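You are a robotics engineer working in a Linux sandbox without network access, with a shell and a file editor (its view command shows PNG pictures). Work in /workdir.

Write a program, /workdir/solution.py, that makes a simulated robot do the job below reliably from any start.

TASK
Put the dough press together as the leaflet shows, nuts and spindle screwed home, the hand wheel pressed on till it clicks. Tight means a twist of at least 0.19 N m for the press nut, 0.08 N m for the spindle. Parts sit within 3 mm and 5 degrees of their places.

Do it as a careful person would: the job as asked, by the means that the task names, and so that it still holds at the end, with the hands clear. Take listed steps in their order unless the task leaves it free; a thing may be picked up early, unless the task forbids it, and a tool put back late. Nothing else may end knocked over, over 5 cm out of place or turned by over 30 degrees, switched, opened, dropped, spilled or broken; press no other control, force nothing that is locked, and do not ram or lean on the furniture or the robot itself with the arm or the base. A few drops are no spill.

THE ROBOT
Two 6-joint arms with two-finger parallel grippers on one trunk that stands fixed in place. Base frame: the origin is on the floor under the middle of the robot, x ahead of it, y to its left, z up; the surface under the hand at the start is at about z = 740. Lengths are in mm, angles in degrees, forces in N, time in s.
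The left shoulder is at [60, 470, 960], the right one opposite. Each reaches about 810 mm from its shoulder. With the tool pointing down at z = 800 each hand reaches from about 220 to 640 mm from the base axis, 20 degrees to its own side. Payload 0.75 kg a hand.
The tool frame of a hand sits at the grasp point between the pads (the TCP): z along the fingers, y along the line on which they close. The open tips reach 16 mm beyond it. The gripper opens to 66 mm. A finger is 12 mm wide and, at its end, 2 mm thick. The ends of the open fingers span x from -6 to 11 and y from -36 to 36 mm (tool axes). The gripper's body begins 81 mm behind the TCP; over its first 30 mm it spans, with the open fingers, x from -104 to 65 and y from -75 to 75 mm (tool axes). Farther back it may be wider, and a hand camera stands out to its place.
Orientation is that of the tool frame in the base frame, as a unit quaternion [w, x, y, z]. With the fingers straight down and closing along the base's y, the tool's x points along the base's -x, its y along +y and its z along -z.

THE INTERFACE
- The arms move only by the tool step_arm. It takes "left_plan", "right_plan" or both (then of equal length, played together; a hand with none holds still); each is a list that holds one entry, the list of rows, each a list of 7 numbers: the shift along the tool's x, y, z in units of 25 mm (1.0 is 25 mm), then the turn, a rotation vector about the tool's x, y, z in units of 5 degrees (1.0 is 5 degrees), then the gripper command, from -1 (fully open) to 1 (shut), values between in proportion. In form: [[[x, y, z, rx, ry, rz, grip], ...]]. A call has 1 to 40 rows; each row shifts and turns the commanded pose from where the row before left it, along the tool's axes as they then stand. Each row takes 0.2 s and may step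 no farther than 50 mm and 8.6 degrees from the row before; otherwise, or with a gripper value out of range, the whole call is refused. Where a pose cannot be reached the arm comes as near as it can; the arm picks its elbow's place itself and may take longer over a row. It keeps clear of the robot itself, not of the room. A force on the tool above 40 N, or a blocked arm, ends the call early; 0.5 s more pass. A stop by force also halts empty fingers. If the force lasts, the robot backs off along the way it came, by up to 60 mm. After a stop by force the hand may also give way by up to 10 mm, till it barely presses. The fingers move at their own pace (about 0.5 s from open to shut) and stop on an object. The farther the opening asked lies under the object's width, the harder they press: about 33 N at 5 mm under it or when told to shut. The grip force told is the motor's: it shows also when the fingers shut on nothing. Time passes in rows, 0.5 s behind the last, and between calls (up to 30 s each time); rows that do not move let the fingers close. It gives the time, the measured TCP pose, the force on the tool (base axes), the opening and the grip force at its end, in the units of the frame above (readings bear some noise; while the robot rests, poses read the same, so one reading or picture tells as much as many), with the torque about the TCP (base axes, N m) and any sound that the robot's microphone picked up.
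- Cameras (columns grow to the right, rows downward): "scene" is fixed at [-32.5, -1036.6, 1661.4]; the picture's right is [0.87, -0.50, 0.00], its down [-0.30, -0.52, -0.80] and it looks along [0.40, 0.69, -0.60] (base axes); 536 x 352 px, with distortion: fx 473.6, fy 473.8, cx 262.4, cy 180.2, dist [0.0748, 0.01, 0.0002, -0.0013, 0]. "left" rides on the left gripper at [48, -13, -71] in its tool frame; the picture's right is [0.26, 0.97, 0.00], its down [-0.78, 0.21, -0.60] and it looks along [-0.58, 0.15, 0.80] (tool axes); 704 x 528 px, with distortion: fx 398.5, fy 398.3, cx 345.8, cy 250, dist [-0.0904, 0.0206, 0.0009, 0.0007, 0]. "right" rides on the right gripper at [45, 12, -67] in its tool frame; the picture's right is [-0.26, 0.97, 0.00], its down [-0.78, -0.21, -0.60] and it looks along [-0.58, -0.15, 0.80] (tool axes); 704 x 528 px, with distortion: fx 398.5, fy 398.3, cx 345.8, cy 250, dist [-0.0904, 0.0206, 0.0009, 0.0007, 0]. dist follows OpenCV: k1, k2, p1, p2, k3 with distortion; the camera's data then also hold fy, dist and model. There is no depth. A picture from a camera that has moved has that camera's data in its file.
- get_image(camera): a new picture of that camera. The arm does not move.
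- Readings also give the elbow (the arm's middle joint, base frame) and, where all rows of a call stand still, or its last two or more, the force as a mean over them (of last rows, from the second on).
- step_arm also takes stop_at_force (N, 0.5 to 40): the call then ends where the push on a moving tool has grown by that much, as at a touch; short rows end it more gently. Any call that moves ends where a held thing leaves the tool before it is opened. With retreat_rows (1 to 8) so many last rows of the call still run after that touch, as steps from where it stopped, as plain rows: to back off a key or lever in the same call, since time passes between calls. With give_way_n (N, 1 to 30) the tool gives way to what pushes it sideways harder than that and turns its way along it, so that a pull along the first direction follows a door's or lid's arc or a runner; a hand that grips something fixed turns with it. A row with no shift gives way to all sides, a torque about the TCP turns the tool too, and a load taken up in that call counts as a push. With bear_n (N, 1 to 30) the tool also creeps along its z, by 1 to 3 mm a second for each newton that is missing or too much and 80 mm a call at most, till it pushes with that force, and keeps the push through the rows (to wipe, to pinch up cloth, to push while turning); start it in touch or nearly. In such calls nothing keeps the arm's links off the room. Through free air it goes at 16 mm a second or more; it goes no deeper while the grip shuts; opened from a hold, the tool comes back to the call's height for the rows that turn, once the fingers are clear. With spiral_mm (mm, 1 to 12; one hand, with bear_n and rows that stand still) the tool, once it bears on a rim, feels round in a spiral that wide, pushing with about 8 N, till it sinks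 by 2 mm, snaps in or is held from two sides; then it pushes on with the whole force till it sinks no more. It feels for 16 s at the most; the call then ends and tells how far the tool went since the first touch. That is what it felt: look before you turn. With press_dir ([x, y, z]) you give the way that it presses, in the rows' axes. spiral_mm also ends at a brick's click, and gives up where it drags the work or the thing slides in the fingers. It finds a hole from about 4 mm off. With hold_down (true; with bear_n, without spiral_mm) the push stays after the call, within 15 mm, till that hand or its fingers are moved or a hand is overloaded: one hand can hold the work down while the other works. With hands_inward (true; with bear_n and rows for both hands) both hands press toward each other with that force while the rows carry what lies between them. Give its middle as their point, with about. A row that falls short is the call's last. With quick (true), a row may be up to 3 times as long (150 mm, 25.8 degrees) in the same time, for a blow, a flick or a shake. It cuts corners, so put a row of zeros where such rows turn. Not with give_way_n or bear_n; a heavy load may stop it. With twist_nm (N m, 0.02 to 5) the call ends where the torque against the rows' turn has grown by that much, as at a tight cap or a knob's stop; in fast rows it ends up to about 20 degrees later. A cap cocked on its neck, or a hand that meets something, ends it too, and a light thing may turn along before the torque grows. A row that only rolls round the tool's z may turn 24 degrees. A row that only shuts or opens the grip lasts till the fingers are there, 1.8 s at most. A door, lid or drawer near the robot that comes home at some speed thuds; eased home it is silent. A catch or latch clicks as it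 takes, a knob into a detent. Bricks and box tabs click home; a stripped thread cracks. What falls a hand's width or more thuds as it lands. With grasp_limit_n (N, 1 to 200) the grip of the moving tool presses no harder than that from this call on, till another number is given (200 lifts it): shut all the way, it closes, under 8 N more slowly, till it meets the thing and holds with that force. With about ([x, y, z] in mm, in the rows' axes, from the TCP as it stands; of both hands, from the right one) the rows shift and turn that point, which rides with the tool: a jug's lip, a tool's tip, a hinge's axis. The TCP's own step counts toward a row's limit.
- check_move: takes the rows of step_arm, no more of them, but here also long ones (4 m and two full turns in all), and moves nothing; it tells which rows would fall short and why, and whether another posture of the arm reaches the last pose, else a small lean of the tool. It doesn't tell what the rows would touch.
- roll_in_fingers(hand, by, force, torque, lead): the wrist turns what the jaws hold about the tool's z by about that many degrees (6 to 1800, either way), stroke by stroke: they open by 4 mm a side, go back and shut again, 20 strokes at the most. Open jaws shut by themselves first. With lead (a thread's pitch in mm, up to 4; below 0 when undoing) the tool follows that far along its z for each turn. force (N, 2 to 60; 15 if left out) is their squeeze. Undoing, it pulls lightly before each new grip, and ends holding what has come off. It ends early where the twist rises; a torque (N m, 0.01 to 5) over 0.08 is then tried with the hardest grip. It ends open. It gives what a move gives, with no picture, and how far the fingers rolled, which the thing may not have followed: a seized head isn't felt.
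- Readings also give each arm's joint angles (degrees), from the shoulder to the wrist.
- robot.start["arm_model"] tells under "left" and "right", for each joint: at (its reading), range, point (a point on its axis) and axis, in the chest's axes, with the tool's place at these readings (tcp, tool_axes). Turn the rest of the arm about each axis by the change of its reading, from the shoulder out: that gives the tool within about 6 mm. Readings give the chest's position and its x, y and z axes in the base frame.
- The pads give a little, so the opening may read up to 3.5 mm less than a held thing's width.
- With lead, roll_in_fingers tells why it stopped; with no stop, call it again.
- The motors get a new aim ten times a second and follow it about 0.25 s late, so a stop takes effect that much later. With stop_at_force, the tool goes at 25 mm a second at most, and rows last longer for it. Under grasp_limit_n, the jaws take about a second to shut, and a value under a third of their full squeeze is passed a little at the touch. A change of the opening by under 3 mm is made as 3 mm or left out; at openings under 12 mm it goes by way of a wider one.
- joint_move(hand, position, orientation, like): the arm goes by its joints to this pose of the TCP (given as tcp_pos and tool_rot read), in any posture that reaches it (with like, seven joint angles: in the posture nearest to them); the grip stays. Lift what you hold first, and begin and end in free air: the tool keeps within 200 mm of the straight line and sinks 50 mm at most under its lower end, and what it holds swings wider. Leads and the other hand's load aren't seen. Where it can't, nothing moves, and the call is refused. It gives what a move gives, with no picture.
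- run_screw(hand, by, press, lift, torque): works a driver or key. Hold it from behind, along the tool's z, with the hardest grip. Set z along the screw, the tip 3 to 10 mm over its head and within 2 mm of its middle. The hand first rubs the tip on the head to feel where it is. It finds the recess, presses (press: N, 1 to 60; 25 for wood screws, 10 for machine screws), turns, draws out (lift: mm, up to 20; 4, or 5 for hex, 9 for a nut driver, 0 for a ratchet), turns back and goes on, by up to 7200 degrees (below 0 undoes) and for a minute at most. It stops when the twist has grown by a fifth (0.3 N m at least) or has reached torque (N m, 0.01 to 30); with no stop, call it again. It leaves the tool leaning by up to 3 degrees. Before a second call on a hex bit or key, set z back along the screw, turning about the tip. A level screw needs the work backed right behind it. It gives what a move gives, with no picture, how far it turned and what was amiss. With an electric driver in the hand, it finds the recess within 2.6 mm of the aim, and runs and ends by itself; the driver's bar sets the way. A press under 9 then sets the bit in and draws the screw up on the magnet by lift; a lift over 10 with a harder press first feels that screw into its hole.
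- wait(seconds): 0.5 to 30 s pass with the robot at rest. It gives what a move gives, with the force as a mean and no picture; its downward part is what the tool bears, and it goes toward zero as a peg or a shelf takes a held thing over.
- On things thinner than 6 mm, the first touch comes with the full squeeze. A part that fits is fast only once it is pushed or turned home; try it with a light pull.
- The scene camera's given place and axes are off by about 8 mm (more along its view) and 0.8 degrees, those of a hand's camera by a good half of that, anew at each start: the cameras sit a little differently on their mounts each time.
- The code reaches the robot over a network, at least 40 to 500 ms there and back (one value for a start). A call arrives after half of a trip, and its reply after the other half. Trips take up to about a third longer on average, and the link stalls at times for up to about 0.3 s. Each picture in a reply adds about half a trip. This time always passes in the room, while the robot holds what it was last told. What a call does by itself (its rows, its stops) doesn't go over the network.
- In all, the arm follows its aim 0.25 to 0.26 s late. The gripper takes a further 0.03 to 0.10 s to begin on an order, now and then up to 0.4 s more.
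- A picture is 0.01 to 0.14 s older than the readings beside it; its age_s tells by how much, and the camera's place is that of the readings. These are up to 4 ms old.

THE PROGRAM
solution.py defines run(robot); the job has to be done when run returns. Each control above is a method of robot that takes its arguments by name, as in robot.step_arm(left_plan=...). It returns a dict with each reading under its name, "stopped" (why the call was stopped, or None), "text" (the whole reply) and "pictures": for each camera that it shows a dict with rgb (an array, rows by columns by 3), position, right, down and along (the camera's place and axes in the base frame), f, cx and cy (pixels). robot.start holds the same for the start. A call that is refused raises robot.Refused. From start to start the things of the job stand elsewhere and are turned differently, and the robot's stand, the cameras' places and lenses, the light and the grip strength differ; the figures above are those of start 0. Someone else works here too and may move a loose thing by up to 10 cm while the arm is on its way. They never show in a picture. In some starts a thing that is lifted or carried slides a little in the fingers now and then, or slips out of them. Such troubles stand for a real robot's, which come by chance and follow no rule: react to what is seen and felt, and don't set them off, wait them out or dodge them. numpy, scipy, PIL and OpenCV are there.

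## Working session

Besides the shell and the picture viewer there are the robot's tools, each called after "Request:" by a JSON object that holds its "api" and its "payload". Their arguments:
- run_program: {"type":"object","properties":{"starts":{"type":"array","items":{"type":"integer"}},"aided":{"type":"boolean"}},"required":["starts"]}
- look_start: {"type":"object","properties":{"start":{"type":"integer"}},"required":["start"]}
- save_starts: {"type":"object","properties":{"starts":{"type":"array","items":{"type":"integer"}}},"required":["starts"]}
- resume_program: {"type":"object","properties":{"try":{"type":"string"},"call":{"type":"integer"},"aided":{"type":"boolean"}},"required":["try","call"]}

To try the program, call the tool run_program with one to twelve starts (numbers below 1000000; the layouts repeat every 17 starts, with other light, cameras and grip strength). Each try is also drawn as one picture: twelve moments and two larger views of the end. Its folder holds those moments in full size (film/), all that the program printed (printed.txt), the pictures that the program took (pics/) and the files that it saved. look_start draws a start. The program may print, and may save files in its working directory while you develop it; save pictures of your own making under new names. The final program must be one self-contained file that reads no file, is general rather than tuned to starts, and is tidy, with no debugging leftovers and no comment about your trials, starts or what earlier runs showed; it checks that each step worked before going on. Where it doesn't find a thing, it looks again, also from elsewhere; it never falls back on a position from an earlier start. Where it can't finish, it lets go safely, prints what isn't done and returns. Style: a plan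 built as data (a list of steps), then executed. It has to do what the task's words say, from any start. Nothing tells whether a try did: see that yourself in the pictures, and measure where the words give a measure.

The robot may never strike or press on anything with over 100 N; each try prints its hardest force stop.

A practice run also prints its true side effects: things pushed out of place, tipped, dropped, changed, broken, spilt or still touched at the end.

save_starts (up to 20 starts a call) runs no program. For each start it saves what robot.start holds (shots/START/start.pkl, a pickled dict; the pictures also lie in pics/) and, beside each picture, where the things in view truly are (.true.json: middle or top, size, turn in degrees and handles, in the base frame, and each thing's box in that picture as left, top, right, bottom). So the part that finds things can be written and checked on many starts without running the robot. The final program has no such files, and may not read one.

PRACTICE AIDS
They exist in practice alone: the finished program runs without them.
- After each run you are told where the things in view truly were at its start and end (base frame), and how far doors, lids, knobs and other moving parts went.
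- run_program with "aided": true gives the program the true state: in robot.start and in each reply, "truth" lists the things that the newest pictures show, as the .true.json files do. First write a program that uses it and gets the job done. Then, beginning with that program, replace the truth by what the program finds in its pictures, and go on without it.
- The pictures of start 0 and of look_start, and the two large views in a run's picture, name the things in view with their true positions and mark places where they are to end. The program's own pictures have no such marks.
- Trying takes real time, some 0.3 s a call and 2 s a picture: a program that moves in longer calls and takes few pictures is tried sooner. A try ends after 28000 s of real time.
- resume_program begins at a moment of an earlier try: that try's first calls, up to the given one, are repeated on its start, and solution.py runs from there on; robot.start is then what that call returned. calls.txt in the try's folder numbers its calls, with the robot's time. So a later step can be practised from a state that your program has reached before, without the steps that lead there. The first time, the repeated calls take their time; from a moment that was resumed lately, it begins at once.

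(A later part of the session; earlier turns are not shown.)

```bash
cd /workdir; cat src/55_things.py src/60_bench.py src/65_grips.py
```

```text
# ---------------------------------------------------------------- the things and how they are found

Sighting = namedtuple('Sighting', 'pose quality paint merit seen')

UPRIGHT, ANY_TILT = np.zeros(1), np.arange(-105, 106, 5)
HALF_TURNS, ANY_TURN = np.array([0, 180]), np.arange(0, 360, 15)

# A place for the pads: the part's width there, the height on the part, the point (x, z) of the pads that goes to
# that height, the tool's tilts against the part's axis at which the camera sees the part go in, and the tool's turns.
Hold = namedtuple('Hold', 'width height pad tilts turns', defaults=[np.arange(-25, 71, 5), ANY_TURN])
Hold.opening = property(lambda hold: min(hold.width + 10, FULL_OPENING))


class Thing:
    def __init__(self, name, shape, hand, *holds, least=0.5, more=()):
        """The holds serve to put it on the press; these and more serve to move it about.  least: the poorest fit to believe."""
        self.name, self.shape, self.hand, self.holds, self.least = name, shape, hand, holds, least
        self.grabs = [hold._replace(tilts=ANY_TILT) for hold in (*holds, *more) if hold.tilts is not UPRIGHT]
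        self.pose = self.seat = self.last = None
        self.doubted, self.dropped, self.mistaken = False, False, []

    @property
    def middle(self):
        return apply(self.pose, (0, 0, self.shape.height / 2))

    def lose(self, near):
        self.pose, self.seat, self.last, self.dropped = None, None, near, True

    def believes(self, sighting, paint=0.55):
        return sighting.quality >= self.least and sighting.paint >= paint and sighting.seen >= 22


def parts():
    """The parts of the press, the easiest to tell first."""
    die = Hold(52, 8.5, (3.5, 12))
    return [Thing('noodle die', NOODLE_DIE, 'left', die), Thing('ribbon die', RIBBON_DIE, 'left', die),
            Thing('piston', PISTON, 'left', Hold(16, 56, (3.5, 8)), more=[Hold(16, 40, (3.5, 8))]),
            Thing('barrel', BARREL, 'left', Hold(51, 40, (3, 5)), least=0.6),
            Thing('yoke', YOKE, 'right', Hold(26, 7.5, (3.5, 11), turns=HALF_TURNS), Hold(24, 17, (3.5, 12.5))),
            Thing('hand wheel', WHEEL, 'right', Hold(48, 7.5, (3.5, 11), turns=np.arange(22.5, 360, 45))),
            *[Thing(name, NUT, 'right', Hold(25.4, 9.5, (1.5, 11), UPRIGHT), Hold(25.4, 9.5, (3.5, 11)))
              for name in ('first nut', 'second nut')],
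            Thing('spindle', SPINDLE, 'right', Hold(22, 37, (1.5, 11), UPRIGHT), Hold(22, 36, (3, 9), np.arange(55, 71, 5)),
                  least=0.4, more=[Hold(11.6, 20, (3.5, 11)), Hold(10, 48.5, (3.5, 11))])]


def slot_heading(view, T):
    """Which way the slots run on a ribbon die that lies at T."""
    spots = grid(*[np.linspace(-12, 12, 61)] * 2, [DIE_TOP]).reshape(61, 61, 3)
    pixels = view.project(apply(T, spots))
    across_x, across_y = np.gradient(sample(view.tone, pixels).mean(2))
    shown = view.cells(pixels)[2] & (norm(spots[..., :2], axis=2) < 12)
    return np.degrees(np.angle(((across_y - 1j * across_x)[shown] ** 2).sum())) / 2


def judge(view, shape, match, others):
    inside, outside = (share[0] for share in view.painted(shape, match.pose, match.pose[None], others)) if shape.finish else (1, 0)
    return Sighting(view.arm.camera(view) @ match.pose, match.quality, inside, match.quality + inside - 0.7 * outside, match.seen)


def sight(view, shape, T, sigma, others=(), height=2.5, tilt=0.5):
    """Measures a thing that lies about at the pose T; others (shape, pose) may hide it.  Poses are in the base frame."""
    back, into = inv(view.arm.camera(view)), carry(frame(T[:3, :3]) @ shift(z=-shape.height / 2))
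    doubt = into @ spread(sigma, sigma, height, tilt, tilt, min(1.5 * sigma, 500 / shape.radius)) @ into.T
    others = [(other, back @ pose) for other, pose in others]
    match = view.locate(shape, back @ T, doubt, others)
    if shape is RIBBON_DIE:
        match = match._replace(pose=match.pose @ frame(Rz(slot_heading(view, match.pose))))
    return judge(view, shape, match, others)


def agreement(view, shape, T):
    T = inv(view.arm.camera(view)) @ T
    return view.scan(shape, T, T[None], 4)[0]


def search(view, shape, tilt, spots, floor, others=(), yaws=None):
    """Sightings of a thing that lies at this tilt over one of the spots."""
    back = inv(view.arm.camera(view))
    level = apply(shape.resting(tilt, 0, (0, 0), floor), (0, 0, shape.height / 2))[2]
    P = apply(back, np.c_[spots, np.full(len(spots), level)])
    rows, columns, free = view.cells(view.project(P))
    if yaws is None:
        free &= (P[:, 2] > 60) & (P[:, 2] < 620) & (cv2.blur(view.edge_map[1].sum(0, np.float32), (21, 21))[rows, columns] > 0.01)
        if shape.finish:
            free &= cv2.blur(view.paints[shape.finish], (9, 9))[rows, columns] > 0.35
        period = 360 if tilt % 180 else shape.period
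        spots, P, yaws = spots[free], P[free], np.arange(0, period, min(15, 400 / shape.radius)) if period else [0]
    patch, poses, scores = (spots // max(90, 2 * shape.radius)) @ (1, 100), [], []
    for inside in (patch == k for k in np.unique(patch)):
        width = float(np.clip(900 / P[inside, 2].mean(), 2 + shape.radius / 70, 6))
        for yaw in yaws:
            poses.append(shape.resting(tilt, yaw, spots[inside], floor))
            scores.append(view.scan(shape, back @ poses[-1][inside.sum() // 2], back @ poses[-1], width, most=50))
    if not poses:
        return []
    poses, scores, found = np.concatenate(poses), np.concatenate(scores), []
    middles, floor_score = apply(poses, [(0, 0, shape.height / 2)])[:, 0], max(0.2, 0.55 * scores.max())
    while len(found) < 3 and scores.max() > floor_score:
        best = scores.argmax()
        found.append(sight(view, shape, poses[best], 3 + shape.radius / 70, others))
        scores[norm(middles - middles[best], axis=1) < 15] = 0
    return found


# ---------------------------------------------------------------- the bench: what stands where, and ways through it

ROBOT_FRONT, ROBOT_TOP, CRUISE = 185, 835, 822
PLATFORM = Shape(900, 95, Box((-300, -700, 0), (ROBOT_FRONT, 700, ROBOT_TOP - TABLE), 'T', step=100))
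LOOKOUTS = [((520, 380), 400, 0), ((520, 200), 400, 0), ((330, 290), 380, -15), ((330, 110), 380, -15), ((500, 0), 440, 10)]
STAND_VIEWS = [(300, 10, 0), (300, 10, 60), (350, 32, 0), (300, 10, -60)]


class Bench:
    def __init__(self, robot):
        self.robot = robot
        self.arms = {hand: Arm(robot, hand) for hand in SIDE}
        self.gauge, self.stand_found, self.stand_touched = Gauge(list(self.arms.values())), False, False
        self.parts = {part.name: part for part in parts()}
        self.trays = [Thing(hand + ' tray', TRAY, hand, least=0.35) for hand in SIDE]
        self.socket = Thing('socket', SOCKET, 'right', least=0.55)
        self.things = [*self.trays, *self.parts.values(), self.socket]

    def mounted(self, skip=None):
        """The parts on the press, with their poses in the stand's frame."""
        return [(part.shape, part.seat) for part in self.parts.values() if part.seat is not None and part is not skip]

    def solids(self, skip=None):
        """The shape and pose of all that stands on the table."""
        found = [(TRAY_RIM if thing.shape is TRAY else thing.shape, thing.pose) for thing in self.things
                 if thing.pose is not None and thing.seat is None and thing is not skip]
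        if self.stand_found:
            found += [(shape, self.gauge.stand @ seat) for shape, seat in [(STAND, np.eye(4)), *self.mounted(skip)]]
        return found

    @property
    def far_edge(self):
        """Where the leaflet may begin, behind the trays."""
        return max([tray.middle[0] + 152 for tray in self.trays if tray.pose is not None], default=690)

    def clearance(self, tools, balls, solids, floor=TABLE):
        """At each of the tool's poses, how far the balls that ride on it keep from the room."""
        P, r = apply(tools, balls[:, :3]), balls[:, 3]
        room = np.minimum(P[..., 2] - floor, 0.94 * (self.far_edge - P[..., 0]) + 0.34 * (P[..., 2] - TABLE))
        for shape, pose in [(PLATFORM, shift(z=TABLE)), *solids]:
            near = (norm(P[..., :2] - pose[:2, 3], axis=-1) - r < shape.radius + shape.height * np.sin(np.radians(lean(pose))) + 30) \
                & (P[..., 2] - r < pose[2, 3] + shape.height + min(shape.radius, 26) + 5)
            if near.any():
                room[near] = np.minimum(room[near], shape.distance(apply(inv(pose), P[near])))
        return np.minimum((room - r).min(-1), 30)

    def balls(self, arm):
        balls = hand_balls(arm.hand, max(arm.opening, arm.gap))
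        if arm.held:
            rim = apply(arm.grip, arm.held.shape.rim[::max(1, len(arm.held.shape.rim) // 45)])
            balls = np.vstack([balls, np.c_[rim, np.zeros(len(rim))]])
        return balls

    def other(self, arm):
        return next(one for one in self.arms.values() if one is not arm)

    def route(self, arm, goal):
        """Joint angles that lead straight up, across and straight down to the goal."""
        balls, solids, rises = self.balls(arm), self.solids(), np.arange(0, 261, 10.0)
        columns = [np.clip(inverse(arm.hand, frame(p=np.outer(rises, (0, 0, 1))) @ T), JOINT_MIN, JOINT_MAX) for T in (arm.pose, goal)]
        costs = []
        for column in columns:
            tools = forward(arm.hand, column)
            room, low = self.clearance(tools, balls, solids), (apply(tools, balls[:, :3])[..., 2] - balls[:, 3]).min(1)
            costs.append(4 * np.maximum(min(room[0], 3) - 1 - np.minimum.accumulate(room), 0) + 0.02 * rises
                         + np.maximum(18 - room, 0) + 0.3 * np.maximum(CRUISE - low, 0))
        choices = [(costs[0][i] + costs[1][j], i, j) for i in range(0, len(rises), 2) for j in range(0, len(rises), 2)]
        best = None
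        for cost, i, j in sorted(choices):
            if best and cost >= best[0]:
                break
            across = np.linspace(columns[0][i], columns[1][j], 16)
            room = self.clearance(forward(arm.hand, across), balls, solids).min()
            if best is None or cost + max(18 - room, 0) < best[0]:
                best = cost + max(18 - room, 0), room, columns[0][:i + 1], across, columns[1][j::-1]
        log('  route', arm.hand, goal[:3, 3], 'cost', best[0], 'room', best[1], len(best[2]), len(best[4]))  #dbg
        if best[1] < 2:
            raise Trouble('no free way for the %s hand' % arm.hand)
        return best[2:]

    def go(self, arm, goal):
        """Takes the hand through free air to the goal, with the other hand out of the way."""
        self.park(self.other(arm))
        arm.parked = False
        self.travel(arm, goal)

    def travel(self, arm, goal):
        for _ in range(3):
            up, across, down = self.route(arm, goal)
            if arm.lost and len(up) > 1:
                arm.follow(up, 0.4)
                up = up[:0]
            if arm.lost:
                arm.regain()
            paces = np.r_[np.linspace(0.25, 0.8, len(up)), np.full(len(across), 0.7 if arm.held else 1), np.linspace(0.8, 0.25, len(down))]
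            if arm.follow(np.vstack([up, across, down]), paces):
                return
        raise Trouble('the %s arm is held up' % arm.hand)

    def park(self, arm):
        if not arm.parked:
            self.travel(arm, pointing(arm.hand, (320, 430 * SIDE[arm.hand], 1020)))
            arm.parked, arm.opening = True, 0 if arm.held else FULL_OPENING

    def viewpoint(self, arm, point, distance, pitch=0, roll=0, row=-0.2):
        """A pose within reach from which the hand's camera sees the point."""
        for more in range(0, 60, 4):
            T = pointing(arm.hand, point, pitch + more, roll)
            T[:3, 3] -= T[:3, :3] @ (arm.mount @ [0, row * (distance + more), distance + more, 1])[:3]
            if slack(inverse(arm.hand, T)) > 1 and self.clearance(T[None], self.balls(arm), self.solids())[0] > 20:
                return T
        return None

    def look(self, arm, *where):
        T = self.viewpoint(arm, *where)
        if T is not None:
            self.go(arm, T)
        return arm.picture()

    def landmark(self, arm):
        """The shape by which the stand is told, and what may hide it, in the stand's frame."""
        yoke = self.parts['yoke']
        hiding = [(arm.held.shape, inv(self.gauge.stand) @ arm.pose @ arm.grip)] if arm.held else []
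        return STAND if yoke.seat is None else YOKED_STAND, self.mounted(yoke) + hiding

    def see_stand(self, view):
        """The stand's pose as this picture shows it, or None."""
        match = self.gauge.see_stand(view, *self.landmark(view.arm))
        self.stand_touched &= match is None
        return match and view.arm.camera(view) @ match.pose

    def touch_stand(self):
        self.gauge.loosen(1.5)
        self.stand_touched = True

    def free_spots(self, spots, radius, skip=None):
        """Those of the spots where a thing of this radius has room beside the known ones."""
        spots = spots[(spots[:, 0] > ROBOT_FRONT + radius) & (spots[:, 0] < self.far_edge + 10 - radius)]
        for shape, pose in self.solids(skip):
            if shape is not TRAY_RIM:
                spots = spots[shape.distance(apply(inv(pose), np.c_[spots, np.full(len(spots), TRAY_FLOOR + 6)])) > radius]
        return spots

    def off_trays(self, spots):
        """How far the spots lie outside the trays' rims; less than 0 on a tray."""
        inside = [abs((spots - tray.pose[:2, 3]) @ tray.pose[:2, :2]) for tray in self.trays if tray.pose is not None]
        return np.min([np.full(len(spots), 999.0)] + [combine(one[:, 0] - 140, one[:, 1] - 125) for one in inside], 0)

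    def find(self, thing, views, around=None, reach=0, tilts=None):
        """Searches the views for the thing, and notes where it lies."""
        others, found, on_plate = self.solids(thing), [], np.zeros((0, 2))
        if thing.shape is TRAY:
            spots, yaws = grid(np.arange(420, 640, 8.0), SIDE[thing.hand] * np.arange(110, 480, 8.0)), np.arange(-20, 21, 4)
        else:
            spots, yaws = grid(np.arange(190, 790, 4.0), np.arange(-680, 680, 4.0)), None
            if around is not None:
                spots = spots[norm(spots - around[:2], axis=1) < reach]
            for wrong in thing.mistaken:
                spots = spots[norm(spots - wrong[:2], axis=1) > 15]
            if thing.dropped:
                on_plate = spots[plate_distance(self.gauge.state[None, 24:], spots) < 0]
            spots = self.free_spots(spots, (13 if thing.shape is YOKE else thing.shape.radius) - 5, thing)
        for view in views:
            for tilt in thing.shape.rests[:1] if tilts is None else tilts:
                found += search(view, thing.shape, tilt, spots, (TABLE + TRAY_FLOOR) / 2, others, yaws)
                found += search(view, thing.shape, tilt, on_plate, TABLE + PLATE, others) if len(on_plate) else []
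        if thing.shape is TRAY:
            found = [one._replace(merit=sum(agreement(view, TRAY, one.pose) for view in views)) for one in found]
        found.sort(key=lambda one: -one.merit)
        log('  find', thing.name, [(one.pose[:3, 3].round().tolist(), *np.round(one[1:], 2).tolist()) for one in found[:3]])  #dbg
        for sighting in filter(thing.believes, found):
            thing.pose = sighting.pose
            return True
        return False

    def look_for(self, part):
        """Searches for a part: about where it was last, then all over the table."""
        part.pose, hands = None, sorted(SIDE, key=lambda hand: hand != part.hand)
        if part.last is not None:
            arm = min((self.arms[hand] for hand in hands), key=lambda one: one.parked)
            for distance, roll in ((280, 0), (340, 50)):
                view = self.look(arm, (*part.last[:2], TABLE + 10), distance, 0, roll)
                if self.find(part, [view], part.last, 190) or self.find(part, [view], part.last, 190, part.shape.rests[1:]):
                    return
        for hand in hands:
            for (x, y), distance, pitch in LOOKOUTS:
                view = self.look(self.arms[hand], (x, SIDE[hand] * y, TABLE + 10), distance, pitch, 0, -0.12)
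                if self.find(part, [view], tilts=part.shape.rests):
                    return
        raise Trouble('the %s is nowhere to be seen' % part.name)


# ---------------------------------------------------------------- choosing grips

Grip = namedtuple('Grip', 'score arm hold tool')
NONE = -100.0


def grips(hold, turns):
    """The tool's poses in the part's frame, by tilt and turn."""
    return frame(Rz(turns)[None] @ Ry(hold.tilts)[:, None] @ DOWN, (0, 0, hold.height)) @ shift(-hold.pad[0], 0, -hold.pad[1])


def rate(bench, arm, tools, hold, solids, floor=None, spare=1):
    """How good each of the tool's poses is to come down on; floor is given where a part is taken up."""
    balls = hand_balls(arm.hand, hold.opening)
    balls, floor = (balls[balls[:, 2] < 8], TABLE - 5) if floor is None else (balls, floor - 4)
    q = inverse(arm.hand, tools)
    joints = np.minimum(slack(q), slack(inverse(arm.hand, shift(z=35) @ tools)))
    ok, score = (joints > 3 * spare - 1.5) & (lean(tools) > 97 + 10 * spare), np.full(tools.shape[:-2], NONE)
    if ok.any():
        room = np.min([bench.clearance(shift(z=rise) @ tools[ok], balls, solids, floor) for rise in (0, 25, 55)], 0)
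        body = (apply(tools[ok], balls[-14:, :3])[..., 2] - balls[-14:, 3]).min(1) - floor - 7
        room = np.minimum(room, body)
        worth = 0.3 * np.minimum(joints[ok], 10) + 0.8 * np.minimum(room, 8) - 0.04 * (180 - lean(tools[ok])) - 0.012 * abs(q[ok, 5])
        score[ok] = np.where(room > 2 * spare - 1.5, worth, NONE)
    return score


def best_grip(bench, part, pose, goal, turns, holds, spare=1):
    """The best way to take the part at pose such that it can be put at goal, turned by one of turns."""
    best, solids = Grip(NONE, None, None, None), bench.solids(part)
    floor = apply(pose, part.shape.rim)[:, 2].min()
    for arm in bench.arms.values():
        for rank, hold in enumerate(holds):
            tools = grips(hold, hold.turns)
            taking = rate(bench, arm, pose @ tools, hold, solids, floor, spare)
            some = taking.max(1) > NONE
            if not some.any():
                continue
            ends, which = np.unique((hold.turns[:, None] + turns) % 360, return_inverse=True)
            putting = rate(bench, arm, goal @ grips(hold, ends)[some], hold, solids)[:, which.reshape(len(hold.turns), -1)].max(2)
            score = np.where(np.minimum(taking[some], putting) > NONE, taking[some] + putting - 2 * rank, NONE)
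            if score.max() > best.score:
                best = Grip(score.max(), arm, hold, tools[some][np.unravel_index(score.argmax(), score.shape)])
    return best
```

```bash
cd /workdir; cat src/70_setup.py src/75_carry.py src/80_stand.py
```

```text
# ---------------------------------------------------------------- getting to know the arms and the bench

def check_cameras(bench):
    """Raises both hands and learns from the fingers how each camera sits."""
    for hand, arm in bench.arms.items():
        arm.regain()
        arm.parked = False
        arm.glide(shift(z=max(0, 1000 - arm.pose[2, 3])) @ arm.pose, 0.8)
        for y in (370, 300, 440):
            arm.follow(np.linspace(arm.aim, inverse(hand, pointing(hand, (400, SIDE[hand] * y, 1050), 50)), 20)[1:])
            views = []
            for opening in (25, 45, FULL_OPENING):
                arm.set_opening(opening)
                views.append((arm.picture(masked=False), arm.gap))
            if bench.gauge.see_fingers(arm, views):
                break
        else:
            raise Trouble('the %s camera does not show the fingers' % hand)
        bench.park(arm)


def find_stand(bench, arm, reach=None):
    """Searches for the stand from several sides: within reach of where it was, then all over the table."""
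    for middle, reach in [(bench.gauge.state[24:26].copy(), reach)] * bool(reach) + [(np.array([480.0, 0]), 220)]:
        for aside, roll in (((0, 0), 0), ((0, 90), 0), ((0, -90), 0), ((-110, 0), 40), ((90, 0), -40)):
            view = bench.look(arm, (*(middle + aside), TABLE + 40), 420, 10, roll, -0.18)
            if bench.gauge.find_stand(view, *bench.landmark(arm), middle, reach):
                bench.stand_found, bench.stand_touched = True, False
                return
    raise Trouble('the stand is nowhere to be seen')


def refind_stand(bench, arm):
    """Finds the stand again after it was touched."""
    if bench.see_stand(bench.look(arm, apply(bench.gauge.stand, (0, 0, 70)), *STAND_VIEWS[0])) is None:
        find_stand(bench, arm, 66)
    bench.see_stand(bench.look(arm, apply(bench.gauge.stand, (0, 0, 70)), *STAND_VIEWS[1]))


def study_stand(bench, arm):
    """Looks at the stand from four sides, which also tells the arm's errors."""
    for _ in range(3):
        if not bench.stand_found:
            find_stand(bench, arm)
        middle = apply(bench.gauge.stand, (0, 0, 50))
        if sum(bench.see_stand(bench.look(arm, middle, *way)) is not None for way in STAND_VIEWS) >= 3:
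            return
        bench.stand_found = False
    raise Trouble('the stand cannot be made out')


def survey(bench, hand):
    """Finds the stand, the tray and the parts on one hand's side."""
    arm, tray = bench.arms[hand], bench.trays[hand == 'right']
    study_stand(bench, arm)
    views = [bench.look(arm, (x, SIDE[hand] * y, TABLE + 10), distance, pitch, 0, -0.12) for (x, y), distance, pitch in LOOKOUTS[::-1]]
    for view in views:
        bench.see_stand(view)
    bench.find(tray, views[1:])
    middle = np.array([480, SIDE[hand] * 280]) if tray.pose is None else tray.middle
    for thing in bench.things[2:]:
        if thing.hand == hand:
            bench.find(thing, views, middle, 120 if thing is bench.socket else 340)
    if hand == 'left': snap('leaflet', bench.look(arm, (775, -30, 860), 400, 45, 0, -0.1), [])  #dbg
    for view in views[1::3]: snap('survey', view, bench.solids())  #dbg


# ---------------------------------------------------------------- taking parts up and putting them down

def measure_loose(bench, part, view, sigma):
    sighting = sight(view, part.shape, part.pose, sigma, bench.solids(part), height=min(sigma, 3))
    log('  loose', part.name, sighting[1:], between(part.pose, sighting.pose))  #dbg
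    snap(part.name, view, [(part.shape, sighting.pose)])  #dbg
    if part.believes(sighting, 0.35):
        part.pose = sighting.pose
    return part.pose is sighting.pose


def measure_held(arm, view):
    """Measures how the part sits between the pads."""
    part, into = arm.held, carry(shift(-arm.hold.pad[0], 0, -arm.hold.pad[1]) @ arm.grip)
    for sigmas in ((1, 0.4, 1, 0.7, 2, 1), (3, 0.5, 4, 1, 12, 2)):
        match = view.locate(part.shape, inv(arm.mount) @ arm.grip, into @ spread(sigmas) @ into.T)
        log('  held', part.name, match.quality, match.seen, between(arm.grip, arm.mount @ match.pose))  #dbg
        if match.quality > part.least - 0.05:
            arm.grip = arm.mount @ match.pose
            return True
    return False


def take(bench, part, grip):
    """Takes the part up.  False if it does not lie where it was thought to."""
    arm, hold = grip.arm, grip.hold
    arm.opening, planned = hold.opening, part.pose
    over = apply(planned, part.shape.rim)[:, 2].max() - apply(planned @ grip.tool, (0, 0, 16))[2] + 7
    bench.go(arm, shift(z=over + 35) @ planned @ grip.tool)
    for sigma in (7, 2):
        part.last = part.middle
        if not measure_loose(bench, part, arm.picture(), sigma):
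            part.mistaken += [part.last] * (sigma == 7 and part.doubted)
            part.pose, part.doubted = None, True
            return False
        moved = between(planned, part.pose)
        if norm(moved[:3]) > 18 or norm(moved[3:]) > 12:
            return False
        tool = part.pose @ grip.tool
        if sigma == 7:
            arm.glide(shift(z=over) @ tool, 0.15)
    arm.creep(tool, (over / 2 + 1, 3, 0.5), 0.7 if hold.pad[0] == 0 else 1.3)
    arm.set_opening(0)
    log('  closed', part.name, arm.gap, arm.reply[arm.hand + '_gripper_force'], between(tool, arm.pose))  #dbg
    if abs(arm.gap - hold.width + 1) > 5.5:
        arm.set_opening(hold.opening)
        arm.glide(shift(z=over + 20) @ arm.pose, 0.2)
        return False
    arm.held, arm.hold, arm.grip = part, hold, inv(arm.pose) @ part.pose
    arm.grip[1, 3] -= apply(arm.grip, (0, 0, hold.height))[1]
    part.pose, part.doubted, part.mistaken = None, False, []
    arm.glide(shift(z=25) @ arm.pose, 0.15)
    view = arm.picture()
    measure_held(arm, view)
    snap('held', view, [(part.shape, arm.pose @ arm.grip)])  #dbg
    return True


def best_turn(bench, arm, goal, turns):
    """The goal for the held part, turned as suits the arm."""
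    goals = goal @ frame(Rz(turns))
    score = rate(bench, arm, goals @ inv(arm.grip), arm.hold, bench.solids(), spare=0)
    log('  best turn', score.max(), turns[score.argmax()])  #dbg
    return goals[score.argmax()] if score.max() > NONE else None


def let_go(arm, rise=30):
    part, arm.held = arm.held, None
    part.pose = arm.pose @ arm.grip
    part.last = part.middle
    arm.set_opening(arm.hold.opening)
    arm.glide(shift(z=rise) @ arm.pose, 0.15, free=False)


def set_down(bench, arm, goal):
    """Puts the held part on the table."""
    part = arm.held
    bench.go(arm, shift(z=15) @ goal @ inv(arm.grip))
    measure_held(arm, arm.picture())
    arm.glide(shift(z=-4) @ goal @ inv(arm.grip), 0.06, free=False)
    log('  set down', between(goal, arm.pose @ arm.grip))  #dbg
    let_go(arm, 45)
    part.pose = frame(goal[:3, :3], np.r_[part.pose[:2, 3], goal[2, 3]])
    if not measure_loose(bench, part, arm.picture(), 5):
        part.pose = None


def open_places(bench, part, near, avoid=None):
    """Poses where the part has room: on the trays, then on the table in front of them, the nearest first."""
    size, tilt, places = max(part.shape.radius, part.shape.height / 2), part.shape.rests[0], []
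    spots = bench.free_spots(grid(np.arange(240, 620, 12.0), np.arange(-500, 501, 12.0)), size + 22, part)
    spots = spots[np.argsort(norm(spots - near, axis=1))]
    spots = spots if avoid is None else spots[~avoid(spots, size + 40)]
    off = bench.off_trays(spots)
    for floor, some in ((TRAY_FLOOR, spots[off < -size - 26]), (TABLE, spots[(off > size + 22) & (spots[:, 0] < 420)])):
        for _ in range(7):
            if len(some):
                places += [part.shape.resting(tilt, yaw, some[0], floor) for yaw in range(0, 360 if tilt else part.shape.period or 1, 30)]
                some = some[norm(some - some[0], axis=1) > 35]
    return places


def put_away(bench, arm):
    """Puts down whatever the hand holds."""
    for place in open_places(bench, arm.held, arm.pose[:2, 3]):
        goal = best_turn(bench, arm, place, ANY_TURN)
        if goal is not None:
            return set_down(bench, arm, goal)
    raise Trouble('there is no room for the %s' % arm.held.name)


def move_aside(bench, part, near, suits=lambda place: True, avoid=None):
    """Takes the part to an open place that suits; False if the part has to be looked at again first."""
    places = list(islice(filter(suits, open_places(bench, part, near, avoid)), 10))
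    for spare in (1, 0):
        for place in places:
            grip = best_grip(bench, part, part.pose, place, ANY_TURN, part.grabs, spare)
            if grip.score > NONE:
                log(' aside', part.name, spare, grip.score, grip.arm.hand, grip.hold.width, 180 - lean(grip.tool), place[:3, 3], heading(place[:2, 2]))  #dbg
                if not take(bench, part, grip):
                    return False
                goal = best_turn(bench, grip.arm, place, ANY_TURN)
                set_down(bench, grip.arm, place if goal is None else goal)
                return True
    raise Trouble('no hand can get at the %s' % part.name)


def fetch(bench, part, place, turns):
    """Gets the part into a hand so that it can go to this place on the stand, by way of the table where a new grip is needed."""
    def grip_at(pose):
        return best_grip(bench, part, pose, bench.gauge.stand @ place, turns, part.holds)

    for arm in bench.arms.values():
        if arm.held is part and best_turn(bench, arm, bench.gauge.stand @ place, turns) is not None:
            return arm
        if arm.held:
            put_away(bench, arm)
    for _ in range(8):
        if part.pose is None:
            bench.look_for(part)
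        grip = grip_at(part.pose)
        log(' fetch', part.name, grip.score, grip.arm and (grip.arm.hand, grip.hold.width, 180 - lean(grip.tool), inverse(grip.arm.hand, part.pose @ grip.tool).round()))  #dbg
        if grip.score == NONE:
            move_aside(bench, part, (310, 230 * SIDE[part.hand]), lambda pose: grip_at(pose).score > 10)
        elif take(bench, part, grip):
            return grip.arm
    raise Trouble('the %s cannot be taken up' % part.name)


# ---------------------------------------------------------------- sliding the stand within reach

POST_HOLD, TRAILER, NEAR_ENOUGH = Hold(14, 94, (4, 0)), 110.0, 24
PLATE_RIM = np.array([(x, y) for x in (-75, -25, 25, 75) for y in (-80, -27, 27, 80) if abs(x) == 75 or abs(y) == 80], float)
Pull = namedtuple('Pull', 'hand side path places cost')


def flat(places, points):
    """Where points of the stand lie when it is at the places (x, y, yaw)."""
    spun = np.exp(1j * np.radians(places[..., 2:])) * (np.asarray(points, float) @ (1, 1j))
    return np.stack([spun.real, spun.imag], -1) + places[..., None, :2]


def shortfall(places):
    """By how much the hands miss the comfortable reach to the seats when the stand is at the places."""
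    P = flat(places, [(0, POST_Y), (0, RING_Y), (POST_X, POST_Y), (-POST_X, POST_Y)])
    left, right = (norm(P - SHOULDER[hand][:2], axis=-1) for hand in SIDE)
    return (np.maximum(left[..., 0] - 558, 0) + 0.15 * np.maximum(left[..., 1] - 540, 0)
            + 2 * np.maximum(right[..., 2:].max(-1) - 545, 0))


def trail(place, side, paths):
    """The stand's places while one post follows each of the paths; it swings round like a trailer."""
    post, yaw, places = np.array([side * POST_X, POST_Y]), np.full(len(paths), place[2]), []
    for k in range(paths.shape[1]):
        step = paths[:, k] - paths[:, max(k - 1, 0)]
        yaw = yaw + np.degrees(norm(step, axis=1) * np.sin(np.radians(yaw + heading((0, 5) - post) - heading(step))) / TRAILER)
        places.append(np.c_[paths[:, k] - flat(np.c_[0 * step, yaw], [post])[:, 0], yaw])
    return np.stack(places, 1)


def plate_distance(places, points):
    """How near the points come to the plate while it goes through the places."""
    d = (np.asarray(points, float) @ (1, 1j) - places[..., :1] - 1j * places[..., 1:2]) * np.exp(-1j * np.radians(places[..., 2:]))
    return combine(abs(d.real) - 75, abs(d.imag) - 80).min(-2)


def pulls(bench, place):
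    """The pulls that can begin with the stand at this place.  An arm is strong only toward its shoulder."""
    loose = [part.middle[:2] for part in bench.parts.values() if part.pose is not None and part.seat is None]
    options, (aside, length) = [], grid((-26, -14, 0, 14, 26), (20, 40, 60, 80, 105, 130, 160)).T
    for hand in SIDE:
        for side in (-1, 1):
            start, other = flat(place, [(side * POST_X, POST_Y), (-side * POST_X, POST_Y)])
            inward = SHOULDER[hand][:2] - start
            if norm(inward) > 780 or abs(wrap(heading(inward) - heading(other - start))) < 52:
                continue
            paths = start + np.linspace(0, 1, 9)[:, None] * (Rz(heading(inward) + aside)[:, :2, 0] * length[:, None])[:, None]
            places = trail(place, side, paths)
            rim = flat(places, PLATE_RIM)
            room = rim[..., 0].min((1, 2)) - ROBOT_FRONT - 8
            for tray in (tray for tray in bench.trays if tray.pose is not None):
                inside = (rim - tray.pose[:2, 3]) @ tray.pose[:2, :2]
                gaps = combine(abs(inside[..., 0]) - 140, abs(inside[..., 1]) - 125).min(2)
                corners = plate_distance(places, apply(tray.pose, grid((-137, 137), (-122, 122), [0]))[:, :2]).min(1)
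                room = np.minimum(room, np.minimum(gaps.min(1), corners) + max(0, 8 - gaps[0, 0]))
            cost = 14 + 2 * np.maximum(8 - room, 0) + (aside / 8) ** 2 + 0.02 * length
            if loose:
                cost += 12 * (plate_distance(places, loose) < 35).sum(1)
            options += [Pull(hand, side, *one) for one in zip(paths, places, cost)]
    return options


def pull_poses(pull):
    """The tool's poses along the pull, or None if the hand can't do it."""
    for pitch in (38, 32, 44, 26, 50, 56, 62, 20):
        tools = pointing(pull.hand, np.c_[pull.path, np.full(len(pull.path), TABLE + POST_HOLD.height)], pitch)
        tools, balls = tools @ shift(-POST_HOLD.pad[0], 0, -POST_HOLD.pad[1]), hand_balls(pull.hand, 36)
        if min(slack(inverse(pull.hand, tools)).min(), slack(inverse(pull.hand, shift(z=90) @ tools[0])) + 8) > 2 and \
                (STAND.distance(apply(inv(on_table(*pull.places.T)) @ tools, balls[:, :3])) - balls[:, 3]).min() > 3:
            return tools
    return None


def plan_slide(bench):
    """The first pull of the best series of pulls, and the tool's poses for it."""
    def worth(series):
        short = shortfall(series[-1].places[-1])
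        return sum(pull.cost for pull in series) + short + 14 * (short > NEAR_ENOUGH - 8)

    beam, done = [[]], []
    for _ in range(5):
        longer = [series + [pull] for series in beam
                  for pull in pulls(bench, series[-1].places[-1] if series else bench.gauge.state[24:])]
        beam = list(islice((series for series in sorted(longer, key=worth) if pull_poses(series[-1]) is not None), 16))
        done += beam
    if not done:
        raise Trouble('no hand can slide the stand')
    best = min(done, key=worth)
    log(' slide plan', worth(best), [(p.hand[0], p.side, (p.path[-1] - p.path[0]).round().tolist(), p.places[-1].round().tolist()) for p in best], shortfall(best[-1].places[-1]))  #dbg
    return best, pull_poses(best[0])


def slide(bench, pull, tools):
    """Takes the stand by a post and leads that post through the tool's poses."""
    arm, post, start = bench.arms[pull.hand], shift(pull.side * POST_X, POST_Y), bench.gauge.stand
    arm.opening = 36
    bench.go(arm, shift(z=90) @ tools[0])
    for rise in (40, 0):
        seen = bench.see_stand(arm.picture())
        if seen is None:
            return
        off = shift(*(seen @ post - start @ post)[:3, 3])
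        arm.glide(shift(z=rise) @ off @ tools[0], 0.2)
    arm.creep(off @ tools[0], (0,), 1.5, 0)
    arm.set_opening(0)
    pads, track = (POST_HOLD.pad[0], 0, POST_HOLD.pad[1]), [pull.path[0]]
    first, rest, lead = apply(arm.pose, pads)[:2], arm.command - arm.q, np.zeros(6)
    goals = inverse(arm.hand, off @ tools[2::2] if norm(pull.path[-1] - pull.path[0]) < 70 else off @ tools[1:])
    for k, q in enumerate([*goals, *[goals[-1]] * 3]):
        if not 8 < arm.gap < 17 or k >= len(goals) and norm(arm.miss(off @ tools[-1])[:2]) < 8:
            break
        free = arm.send(np.linspace(arm.command, q + rest + lead, 6)[1:])
        track.append(apply(arm.pose, pads)[:2] - first + track[0])
        log('  pull', 'miss', arm.miss(forward(arm.hand, q)), 'lead', lead, arm.gap, arm.reply[arm.hand + '_contact_force'])  #dbg
        if not free:
            break
        lead = np.clip(lead + 0.6 * (q - arm.q), -5 - (q - arm.q), 5 - (q - arm.q))
    if not arm.lost:
        arm.send(np.linspace(arm.command, arm.q + rest, 6)[1:])
    arm.set_opening(36)
    arm.glide(shift(z=95) @ arm.pose, 0.25, free=False)
    fine = np.vstack([*[np.linspace(a, b, 4, endpoint=False) for a, b in zip(track, track[1:])], track[-1]])
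    bench.gauge.move_stand(trail(pull.places[0], pull.side, fine[None])[0, -1], 15)
    log('  predicted', bench.gauge.state[24:])  #dbg


def clear_way(bench, places):
    """Moves the parts aside that lie on the table where the stand is to pass."""
    def swept(spots, room):
        return plate_distance(places, spots) < room

    for part in bench.parts.values():
        for _ in range(5):
            if part.seat is None and part.pose is None:
                bench.look_for(part)
            if part.seat is None and bench.off_trays(part.middle[None, :2])[0] > -10 and \
                    swept([part.middle[:2]], part.shape.radius + 22)[0]:
                move_aside(bench, part, (300, 300 * SIDE[part.hand]), avoid=swept)


def bring_stand_near(bench):
    """Slides the stand to where both hands reach all its seats from above."""
    for count in range(12):
        log(' stand', bench.gauge.state[24:], shortfall(bench.gauge.state[24:]))  #dbg
        if shortfall(bench.gauge.state[24:]) < NEAR_ENOUGH + max(0, 3 * (count - 4)):
            return
        series, tools = plan_slide(bench)
        clear_way(bench, np.vstack([pull.places for pull in series]))
        slide(bench, series[0], tools)
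        arm = bench.arms[series[0].hand]
        find_stand(bench, arm, 50)
        bench.see_stand(bench.look(arm, apply(bench.gauge.stand, (0, 0, 50)), *STAND_VIEWS[1]))
    raise Trouble('the stand is not within reach')
```

```bash
cd /workdir; cat src/85_seat.py src/90_plan.py; cat dev/dbg.py
```

```text
# ---------------------------------------------------------------- putting parts on the press

# Where a part ends in the stand's frame, how far above that it first meets what guides it, how far above it
# the fingers stop lowering it, the part that guides it, and the turns at which it fits.
Seat = namedtuple('Seat', 'part place entry stop base turns', defaults=[0, None, ANY_TURN])
Thread = namedtuple('Thread', 'pitch twist')
HALF_STROKE = 160


def sight_mounted(bench, view, stand, part, place, *sigmas):
    others = [(STAND, stand)] + [(shape, stand @ seat) for shape, seat in bench.mounted(part)]
    if view.arm.held:
        others.append((view.arm.held.shape, view.arm.pose @ view.arm.grip))
    return sight(view, part.shape, stand @ place, sigmas[0], others, *sigmas[1:])


def aim(bench, arm, seat):
    """Where the stand is against the held part; None if the picture does not show both."""
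    view = arm.picture()
    stand = bench.see_stand(view) if measure_held(arm, view) else None
    snap('aim', view, [(bench.landmark(arm)[0], bench.gauge.stand if stand is None else stand), (arm.held.shape, arm.pose @ arm.grip)])  #dbg
    if stand is not None and seat.base:
        base = bench.parts[seat.base]
        sighting = sight_mounted(bench, view, stand, base, base.seat, 0.5, 0.5, 0.4)
        log('  base', base.name, sighting[1:], between(stand @ base.seat, sighting.pose))  #dbg
        if sighting.quality > base.least:
            stand[:2, 3] += (sighting.pose - stand @ base.seat)[:2, 3]
    if stand is not None: compare(bench, arm, stand)  #dbg
    return stand


def line_up(bench, arm, seat):
    """Brings the held part to just above its seat's entry, and gives its pose in the stand's frame and its goal."""
    goal = best_turn(bench, arm, shift(z=seat.stop) @ bench.gauge.stand @ seat.place, seat.turns)
    if goal is None:
        raise Trouble('the %s cannot be brought to its place in this grip' % seat.part)
    place = inv(bench.gauge.stand) @ shift(z=-seat.stop) @ goal

    def hover(stand, rise):
        return shift(z=seat.entry + rise) @ stand @ place @ inv(arm.grip)

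    bench.go(arm, hover(bench.gauge.stand, 30))
    for last in (False, True):
        stand = aim(bench, arm, seat)
        if stand is None and bench.stand_touched:
            refind_stand(bench, bench.other(arm))
            return line_up(bench, arm, seat)
        stand = bench.gauge.stand if stand is None else stand
        if not last or norm(between(arm.pose, hover(stand, 14))[3:]) > 1.5:
            arm.glide(hover(stand, 14 - 3 * last), 0.1)
    arm.creep(hover(stand, 0), (7, 4, 2.5), 0.45)
    return place, stand @ place


def short_of(arm, goal):
    return (arm.pose @ arm.grip - goal)[2, 3]


def lower_in(bench, arm, seat):
    """Lowers the held part into its guide, and gives its goal."""
    def sink(height):
        miss = arm.miss(shift(z=height) @ goal @ inv(arm.grip))
        arm.budge(np.r_[0.6 * miss[:2], miss[2] - 2.5])
        log('  sunk', seat.entry, between(goal, arm.pose @ arm.grip), arm.reply[arm.hand + '_contact_force'])  #dbg

    def entered():
        stand = aim(bench, arm, seat)
        off = between(goal if stand is None else stand @ place, arm.pose @ arm.grip)
        log('  entered', stand is not None, off)  #dbg
        return norm(off[:2]) < 3.5 and off[2] < seat.entry - min(2.5, seat.entry / 4) and norm(off[3:5]) < 7

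    for _ in range(4):
        place, goal = line_up(bench, arm, seat)
        sink(max(seat.entry - 5, seat.stop))
        bench.touch_stand()
        if short_of(arm, goal) > seat.entry - 2.3:
            arm.feel(6, 4)
            log('  felt', seat.entry, between(goal, arm.pose @ arm.grip), arm.reply[arm.hand + '_contact_force'], extra(arm.reply))  #dbg
        if entered():
            if short_of(arm, goal) > seat.stop + 2:
                sink(seat.stop)
            if short_of(arm, goal) < (seat.entry + seat.stop) / 2 + 1:
                return goal
        arm.glide(shift(z=seat.entry + 15 - short_of(arm, goal)) @ arm.pose, 0.1, free=False)
    raise Trouble('the %s does not go in' % seat.part)


def watch(bench, arm, part, place, suits=lambda off: True):
    """Measures a part that should be on the press about at place, from other sides too if it does not seem to be.
    Gives its pose and by how much its middle is off."""
    sighting = None
    for way in (None, (200, 10, 0), (240, 10, 70), (240, 25, -70)):
        view = arm.picture() if way is None else bench.look(arm, apply(bench.gauge.stand @ place, (0, 0, 10)), *way)
        stand = bench.see_stand(view)
        if stand is None and way is not None and bench.stand_touched:
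            refind_stand(bench, arm)
            continue
        stand, middle = bench.gauge.stand if stand is None else stand, shift(z=part.shape.height / 2)
        one = sight_mounted(bench, view, stand, part, place, 1, 2.5, 1.5)
        off = between(stand @ place @ middle, one.pose @ middle)
        log('  watch', part.name, one[1:], off, 'z', (inv(stand) @ one.pose)[2, 3], 'tcp', apply(inv(stand), arm.pose[:3, 3]))  #dbg
        snap('watch', view, [(bench.landmark(arm)[0], stand), (part.shape, one.pose)])  #dbg
        compare(bench, arm, stand)  #dbg
        if one.quality > max(part.least - 0.05, 0.45) and one.paint > 0.2:
            sighting = one
            if suits(off):
                return one.pose, off
    part.lose((bench.gauge.stand @ place)[:3, 3])
    part.pose = sighting and sighting.pose
    raise Trouble('the %s is not at its place' % part.name)


def seated(off):
    return norm(off[:2]) < 2.5 and abs(off[2]) < 2.6 and norm(off[3:5]) < 2.5 and abs(off[5]) < 4.5


def release(bench, arm, goal):
    part, place = arm.held, inv(bench.gauge.stand) @ goal
    let_go(arm, 40)
    bench.touch_stand()
    part.seat = frame(Rz(heading(place[:2, 0])), place[:3, 3])


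def lay_in(bench, seat):
    """Lays a part in its seat."""
    part = bench.parts[seat.part]
    arm = fetch(bench, part, shift(z=seat.stop) @ seat.place, seat.turns)
    release(bench, arm, lower_in(bench, arm, seat))
    part.seat[:3, 3] = seat.place[:3, 3]
    watch(bench, arm, part, part.seat, seated)


def surround(bench, arm, part, aside):
    """Measures how high a screwed part stands, and brings the open fingers round it, with its axis aside of theirs."""
    hold, last = part.holds[0], arm.pose
    pose, off = watch(bench, arm, part, part.seat, lambda off: norm(off[:2]) < 4)
    part.seat = shift(z=off[2]) @ part.seat
    tool = pointing(arm.hand, apply(pose, (0, 0, hold.height)), 0, arm.rolled) @ shift(-aside, 0, -hold.pad[1])
    if norm(arm.miss(tool)) > 12:
        if norm(arm.miss(tool)[:2]) > 5 or norm(between(last, arm.pose)) > 5:
            bench.go(arm, shift(z=35) @ tool)
            return surround(bench, arm, part, aside)
        arm.glide(shift(z=part.shape.height - hold.height + 8) @ tool, 0.1)
        arm.creep(tool, (10, 4, 0.5), 0.7)
    for _ in range(2):
        miss = arm.miss(tool)
        log('   centre', miss)  #dbg
        if norm(miss[:2]) > 12:
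            raise Trouble('the fingers do not get round the %s' % part.name)
        if norm(miss[:2]) > 1.2 or abs(miss[2]) > 1.8:
            arm.budge(0.7 * miss)


def clamp(arm, part):
    arm.set_opening(0)
    if abs(arm.gap - part.holds[0].width + 1) > 4:
        arm.set_opening(part.holds[0].opening)
        raise Trouble('the fingers do not hold the %s' % part.name)


def tighten(arm, part, enough):
    """Turns on in small steps, until the twist is enough or the pads slip; gives the twist that the wrist bore."""
    clamp(arm, part)
    twists, most = [0, 0], 0
    for _ in range(10):
        arm.roll(1.5 if twists[-1] > enough - 0.05 else 3)
        twists.append(arm.twist)
        log('  tighten', 'twist', round(arm.twist, 3), 'rolled', arm.rolled, 'lag', arm.reading - arm.command, arm.gap, extra(arm.reply))  #dbg
        most = max(most, np.mean(twists[-3:]))
        if most > enough or np.mean(twists[-2:]) < most - 0.06:
            break
    arm.set_opening(part.holds[0].opening)
    return most


def screw_in(bench, seat, thread):
    """Starts a part on its thread, and screws it down stroke by stroke until it is tight."""
    part, arm = bench.parts[seat.part], bench.arms['right']
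    hold = part.holds[0]
    if part.seat is None:
        arm = fetch(bench, part, shift(z=seat.stop) @ seat.place, seat.turns)
        goal = lower_in(bench, arm, seat)
        place = shift(z=short_of(arm, goal)) @ seat.place
        if arm.hold is hold:
            arm.held = None
        else:
            let_go(arm, 45)
        part.seat = place
    if arm.opening:
        arm = bench.arms['right']
        arm.opening = hold.opening
        bench.go(arm, pointing(arm.hand, apply(bench.gauge.stand @ part.seat, (0, 0, hold.height + 50)), 0, -HALF_STROKE))
        surround(bench, arm, part, hold.pad[0])
    heights, twists = [], []
    for _ in range(int(1.5 * seat.entry / thread.pitch) + 8):
        heights.append((part.seat - seat.place)[2, 3])
        clamp(arm, part)
        if heights[-1] > max(heights[0] - 1, 3):
            arm.budge(np.array([0, 0, -2.0]))
        free = arm.roll(HALF_STROKE - arm.rolled, 23.5 if heights[-1] > thread.pitch + 1 else 8, twist_nm=0.12)
        log('  stroke', heights[-1], free, 'twist', arm.twist, 'rolled', arm.rolled, 'lag', arm.reading - arm.command, arm.gap, extra(arm.reply))  #dbg
        arm.set_opening(hold.opening)
        bench.touch_stand()
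        arm.roll(-HALF_STROKE - arm.rolled)
        surround(bench, arm, part, hold.pad[0] if free else 3.5)
        if free:
            continue
        twists.append(tighten(arm, part, thread.twist + 0.13))
        if (part.seat - seat.place)[2, 3] > 3.5 and twists.pop() > 0.18:
            arm.roll(-arm.rolled)
            clamp(arm, part)
            arm.roll(-HALF_STROKE)
        elif twists and max(twists) > thread.twist + (0.13, 0.06, 0.03, 0)[min(len(twists), 4) - 1]:
            arm.glide(shift(z=40) @ arm.pose, 0.15, free=False)
            bench.touch_stand()
            watch(bench, arm, part, seat.place, seated)
            part.seat = seat.place
            return
    raise Trouble('the %s does not come tight' % part.name)


def press_on(bench, seat):
    """Presses a part on until it clicks: in the fingers, or with their tips if it is on already."""
    part, arm = bench.parts[seat.part], bench.arms['right']
    clicks = sum(one.clicks for one in bench.arms.values())
    if part.seat is None:
        arm = fetch(bench, part, seat.place, seat.turns)
        goal = lower_in(bench, arm, seat)
        arm.press(32)
        release(bench, arm, goal)
    else:
        arm.opening = 0
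        tips = pointing(arm.hand, apply(bench.gauge.stand @ part.seat, (0, 0, part.shape.height))) @ shift(-3.7, 0, -15.5)
        bench.go(arm, shift(z=25) @ tips)
        arm.creep(tips, (12, 4, -1), 1.5)
        arm.press(36)
        arm.glide(shift(z=40) @ arm.pose, 0.15, free=False)
        arm.set_opening(FULL_OPENING)
    watch(bench, arm, part, part.seat, lambda off: norm(off[:2]) < 3)
    if sum(one.clicks for one in bench.arms.values()) == clicks:
        raise Trouble('the %s has not clicked' % part.name)


# ---------------------------------------------------------------- the plan

def on_axis(z):
    return shift(0, POST_Y, z)


def on_stud(name, side):
    return Seat(name, shift(side * POST_X, POST_Y, POST_TOP + YOKE_BAR), STUD_TOP - POST_TOP - YOKE_BAR, 6.5)


PLAN = [
    ('check the hand cameras', check_cameras),
    ('look over the left side', survey, 'left'),
    ('look over the right side', survey, 'right'),
    ('slide the stand within reach', bring_stand_near),
    ('lay the noodle die in the cradle', lay_in, Seat('noodle die', on_axis(LEDGE), 4)),
    ('lay the ribbon die in its ring', lay_in, Seat('ribbon die', shift(0, RING_Y, RING_FLOOR), RING_TOP - RING_FLOOR, turns=HALF_TURNS)),
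    ('set the barrel on the die', lay_in, Seat('barrel', on_axis(LEDGE + DIE_BODY), 5, 0, 'noodle die')),
    ('put the piston in the barrel', lay_in, Seat('piston', on_axis(LEDGE + DIE_TOP), 54.5, 5, 'barrel')),
    ('put the yoke on the studs', lay_in, Seat('yoke', on_axis(POST_TOP), STUD_TOP - POST_TOP, turns=HALF_TURNS)),
    ('screw the first nut home', screw_in, on_stud('first nut', 1), Thread(1, 0.19)),
    ('screw the second nut home', screw_in, on_stud('second nut', -1), Thread(1, 0.19)),
    ('screw the spindle home', screw_in, Seat('spindle', on_axis(SPINDLE_FOOT), POST_TOP + YOKE_TOP - SPINDLE_FOOT, 14), Thread(3, 0.08)),
    ('press the hand wheel on', press_on, Seat('hand wheel', on_axis(SPINDLE_FOOT + COLLAR_TOP), SPINDLE_TOP - COLLAR_TOP, 3)),
]
TRIES = 4


def carry_out(bench, name, action, *arguments):
    """Does one step of the plan, anew if it goes wrong."""
    for _ in range(TRIES):
        try:
            action(bench, *arguments)
            return True
        except (Trouble, bench.robot.Refused) as trouble:
            print('Trying to %s: %s' % (name, trouble))
            log('TROUBLE', trouble)  #dbg
    return False


def clear_hands(bench):
    for arm in bench.arms.values():
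        if arm.held:
            put_away(bench, arm)
        if arm.opening == 0:
            arm.set_opening(min(arm.gap + 10, FULL_OPENING))
    for arm in bench.arms.values():
        bench.park(arm)


def run(robot):
    bench, undone = Bench(robot), list(PLAN)
    del undone[:restore(bench)]  #dbg
    checkpoint(bench, len(PLAN) - len(undone), undone[0][0])  #dbg
    while undone and carry_out(bench, *undone[0]):
        undone.pop(0)
        if checkpoint(bench, len(PLAN) - len(undone), (undone + [['end']])[0][0]): return  #dbg
    carry_out(bench, 'clear the hands', clear_hands)
    print('Not done: ' + '; '.join(step[0] for step in undone) if undone else 'The press is put together.')


import pickle, time, os, sys
np.set_printoptions(precision=2, suppress=True, linewidth=220)
def log(*a):
    with open('log.txt', 'a') as f: print(*[round(float(x), 2) if isinstance(x, (float, np.floating)) else x for x in a], file=f)
def extra(r): return [l for l in r['text'].split('\n') if l and not l.startswith(('t:', 'left_', 'right_', 'chest', 'left j', 'right j', 'stops so far'))] or ''
def overlay(view, items, sc=1.5):
    im = cv2.resize(view.rgb[:, :, ::-1], None, fx=sc, fy=sc, interpolation=cv2.INTER_CUBIC)
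    im = (255 * (im / 255.) ** 0.8).astype(np.uint8)
    cs, _ = cv2.findContours(view.free.astype(np.uint8), cv2.RETR_LIST, cv2.CHAIN_APPROX_SIMPLE)
    cv2.polylines(im, [(c * sc).astype(np.int32) for c in cs], True, (120, 120, 0), 1)
    for k, (m, T) in enumerate(items):
        e = view.edges(m, T, items[:k] + items[k + 1:])
        for p in (e.pixels + 0.5) * sc - 0.5: cv2.circle(im, tuple((p * 16).round().astype(int).tolist()), 18, [(0, 255, 255), (255, 0, 255), (0, 255, 0), (255, 255, 0), (0, 0, 255)][k % 5], -1, cv2.LINE_AA, 4)
    return im[::-1, ::-1].copy()
SNAP=[0]
def snap(tag, view, items):
    back = inv(view.arm.camera(view)); SNAP[0] += 1
    im = overlay(view, [(m, back @ T) for m, T in items], 1.5); name = 's%03d_%s' % (SNAP[0], tag.replace(' ', '_'))
    with open('snaps.pkl', 'ab') as f: pickle.dump(dict(name=name, png=cv2.imencode('.png', view.rgb)[1], lens=view.lens, free=np.packbits(view.free), hand=view.arm.hand, gap=view.arm.gap, mount=view.arm.mount, camera=inv(back), items=[([k for k, v in globals().items() if v is m][0], back @ T) for m, T in items]), f)
    cv2.imwrite(name + '.jpg', im, [cv2.IMWRITE_JPEG_QUALITY, 88]); log('  snap', name)
RESUME = None
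def checkpoint(bench, number, name):
    t = max(a.reply['t'] for a in bench.arms.values())
    log('=== STEP', number, name, 't', t, 'cpu', time.process_time(), 'calls', CALLS[0])
    ix = lambda a: None if a is None else a.name
    d = dict(number=number, state=bench.gauge.state.copy(), doubt=bench.gauge.doubt.copy(), found=bench.stand_found, touched=bench.stand_touched, calls=CALLS[0], snap=SNAP[0],
             things={t.name: {k: v for k, v in vars(t).items() if k not in ('shape', 'holds', 'grabs', 'name', 'hand', 'least')} for t in bench.things},
             arms={h: {k: v for k, v in vars(a).items() if k not in ('robot', 'error', 'reply', 'held', 'hold')} for h, a in bench.arms.items()})
    pickle.dump(d, open('state_%02d.pkl' % number, 'wb'))
    return number >= STOP
STOP = 99
CALLS = [0]; TRUTH = {}
def restore(bench):
    robot = bench.robot
    class Spy:
        start, Refused = robot.start, robot.Refused
        def __getattr__(self, name):
            def call(**k):
                CALLS[0] += 1
                r = getattr(robot, name)(**k)
                if name == 'get_image': TRUTH['now'] = r.get('truth')
                return r
            return call
    bench.robot = Spy()
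    for a in bench.arms.values(): a.robot = bench.robot
    if not RESUME: return 0
    d = pickle.load(open(RESUME, 'rb'))
    bench.gauge.state[:], bench.gauge.doubt, bench.stand_found = d['state'], d['doubt'], d['found']
    if 'active' in d:
        for h, a in bench.arms.items(): a.parked = h != d['active']
    for t in bench.things: vars(t).update(d['things'][t.name])
    for h, a in bench.arms.items(): vars(a).update(d['arms'][h])
    CALLS[0] = d['calls'] + 3; bench.stand_touched = d.get('touched', True)
    return d['number']
def compare(bench, arm, stand):
    tr = TRUTH.get('now') or []
    st = [t for t in tr if t['name'] == 'press stand']
    if not st: return
    S = frame(Rz(st[0]['yaw']), (*st[0]['centre'][:2], TABLE))
    S = min([S @ frame(Rz(k)) for k in (0, 90, 180, 270)], key=lambda s: abs(wrap(heading(s[:2, 0]) - heading(stand[:2, 0]))))
    near = [(t['name'], apply(inv(S), t['centre']).round(1).tolist()) for t in tr if 'centre' in t and t is not st[0] and norm(apply(inv(S), t['centre'])[:2]) < 90]
    log('  truth', near, 'believed held', apply(inv(stand) @ arm.pose @ arm.grip, (0, 0, arm.held.shape.height / 2)) if arm.held else None, 'stand', st[0]['centre'], st[0]['yaw'])
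plain_run = run
def run(robot):
    if RESUME:
        robot.start.update({k: v for k, v in robot.wait(seconds=0.5).items() if k != 'pictures'})
        robot.start['pictures'] = {h: robot.get_image(camera=h)['pictures'][h] for h in SIDE}
    plain_run(robot)
```

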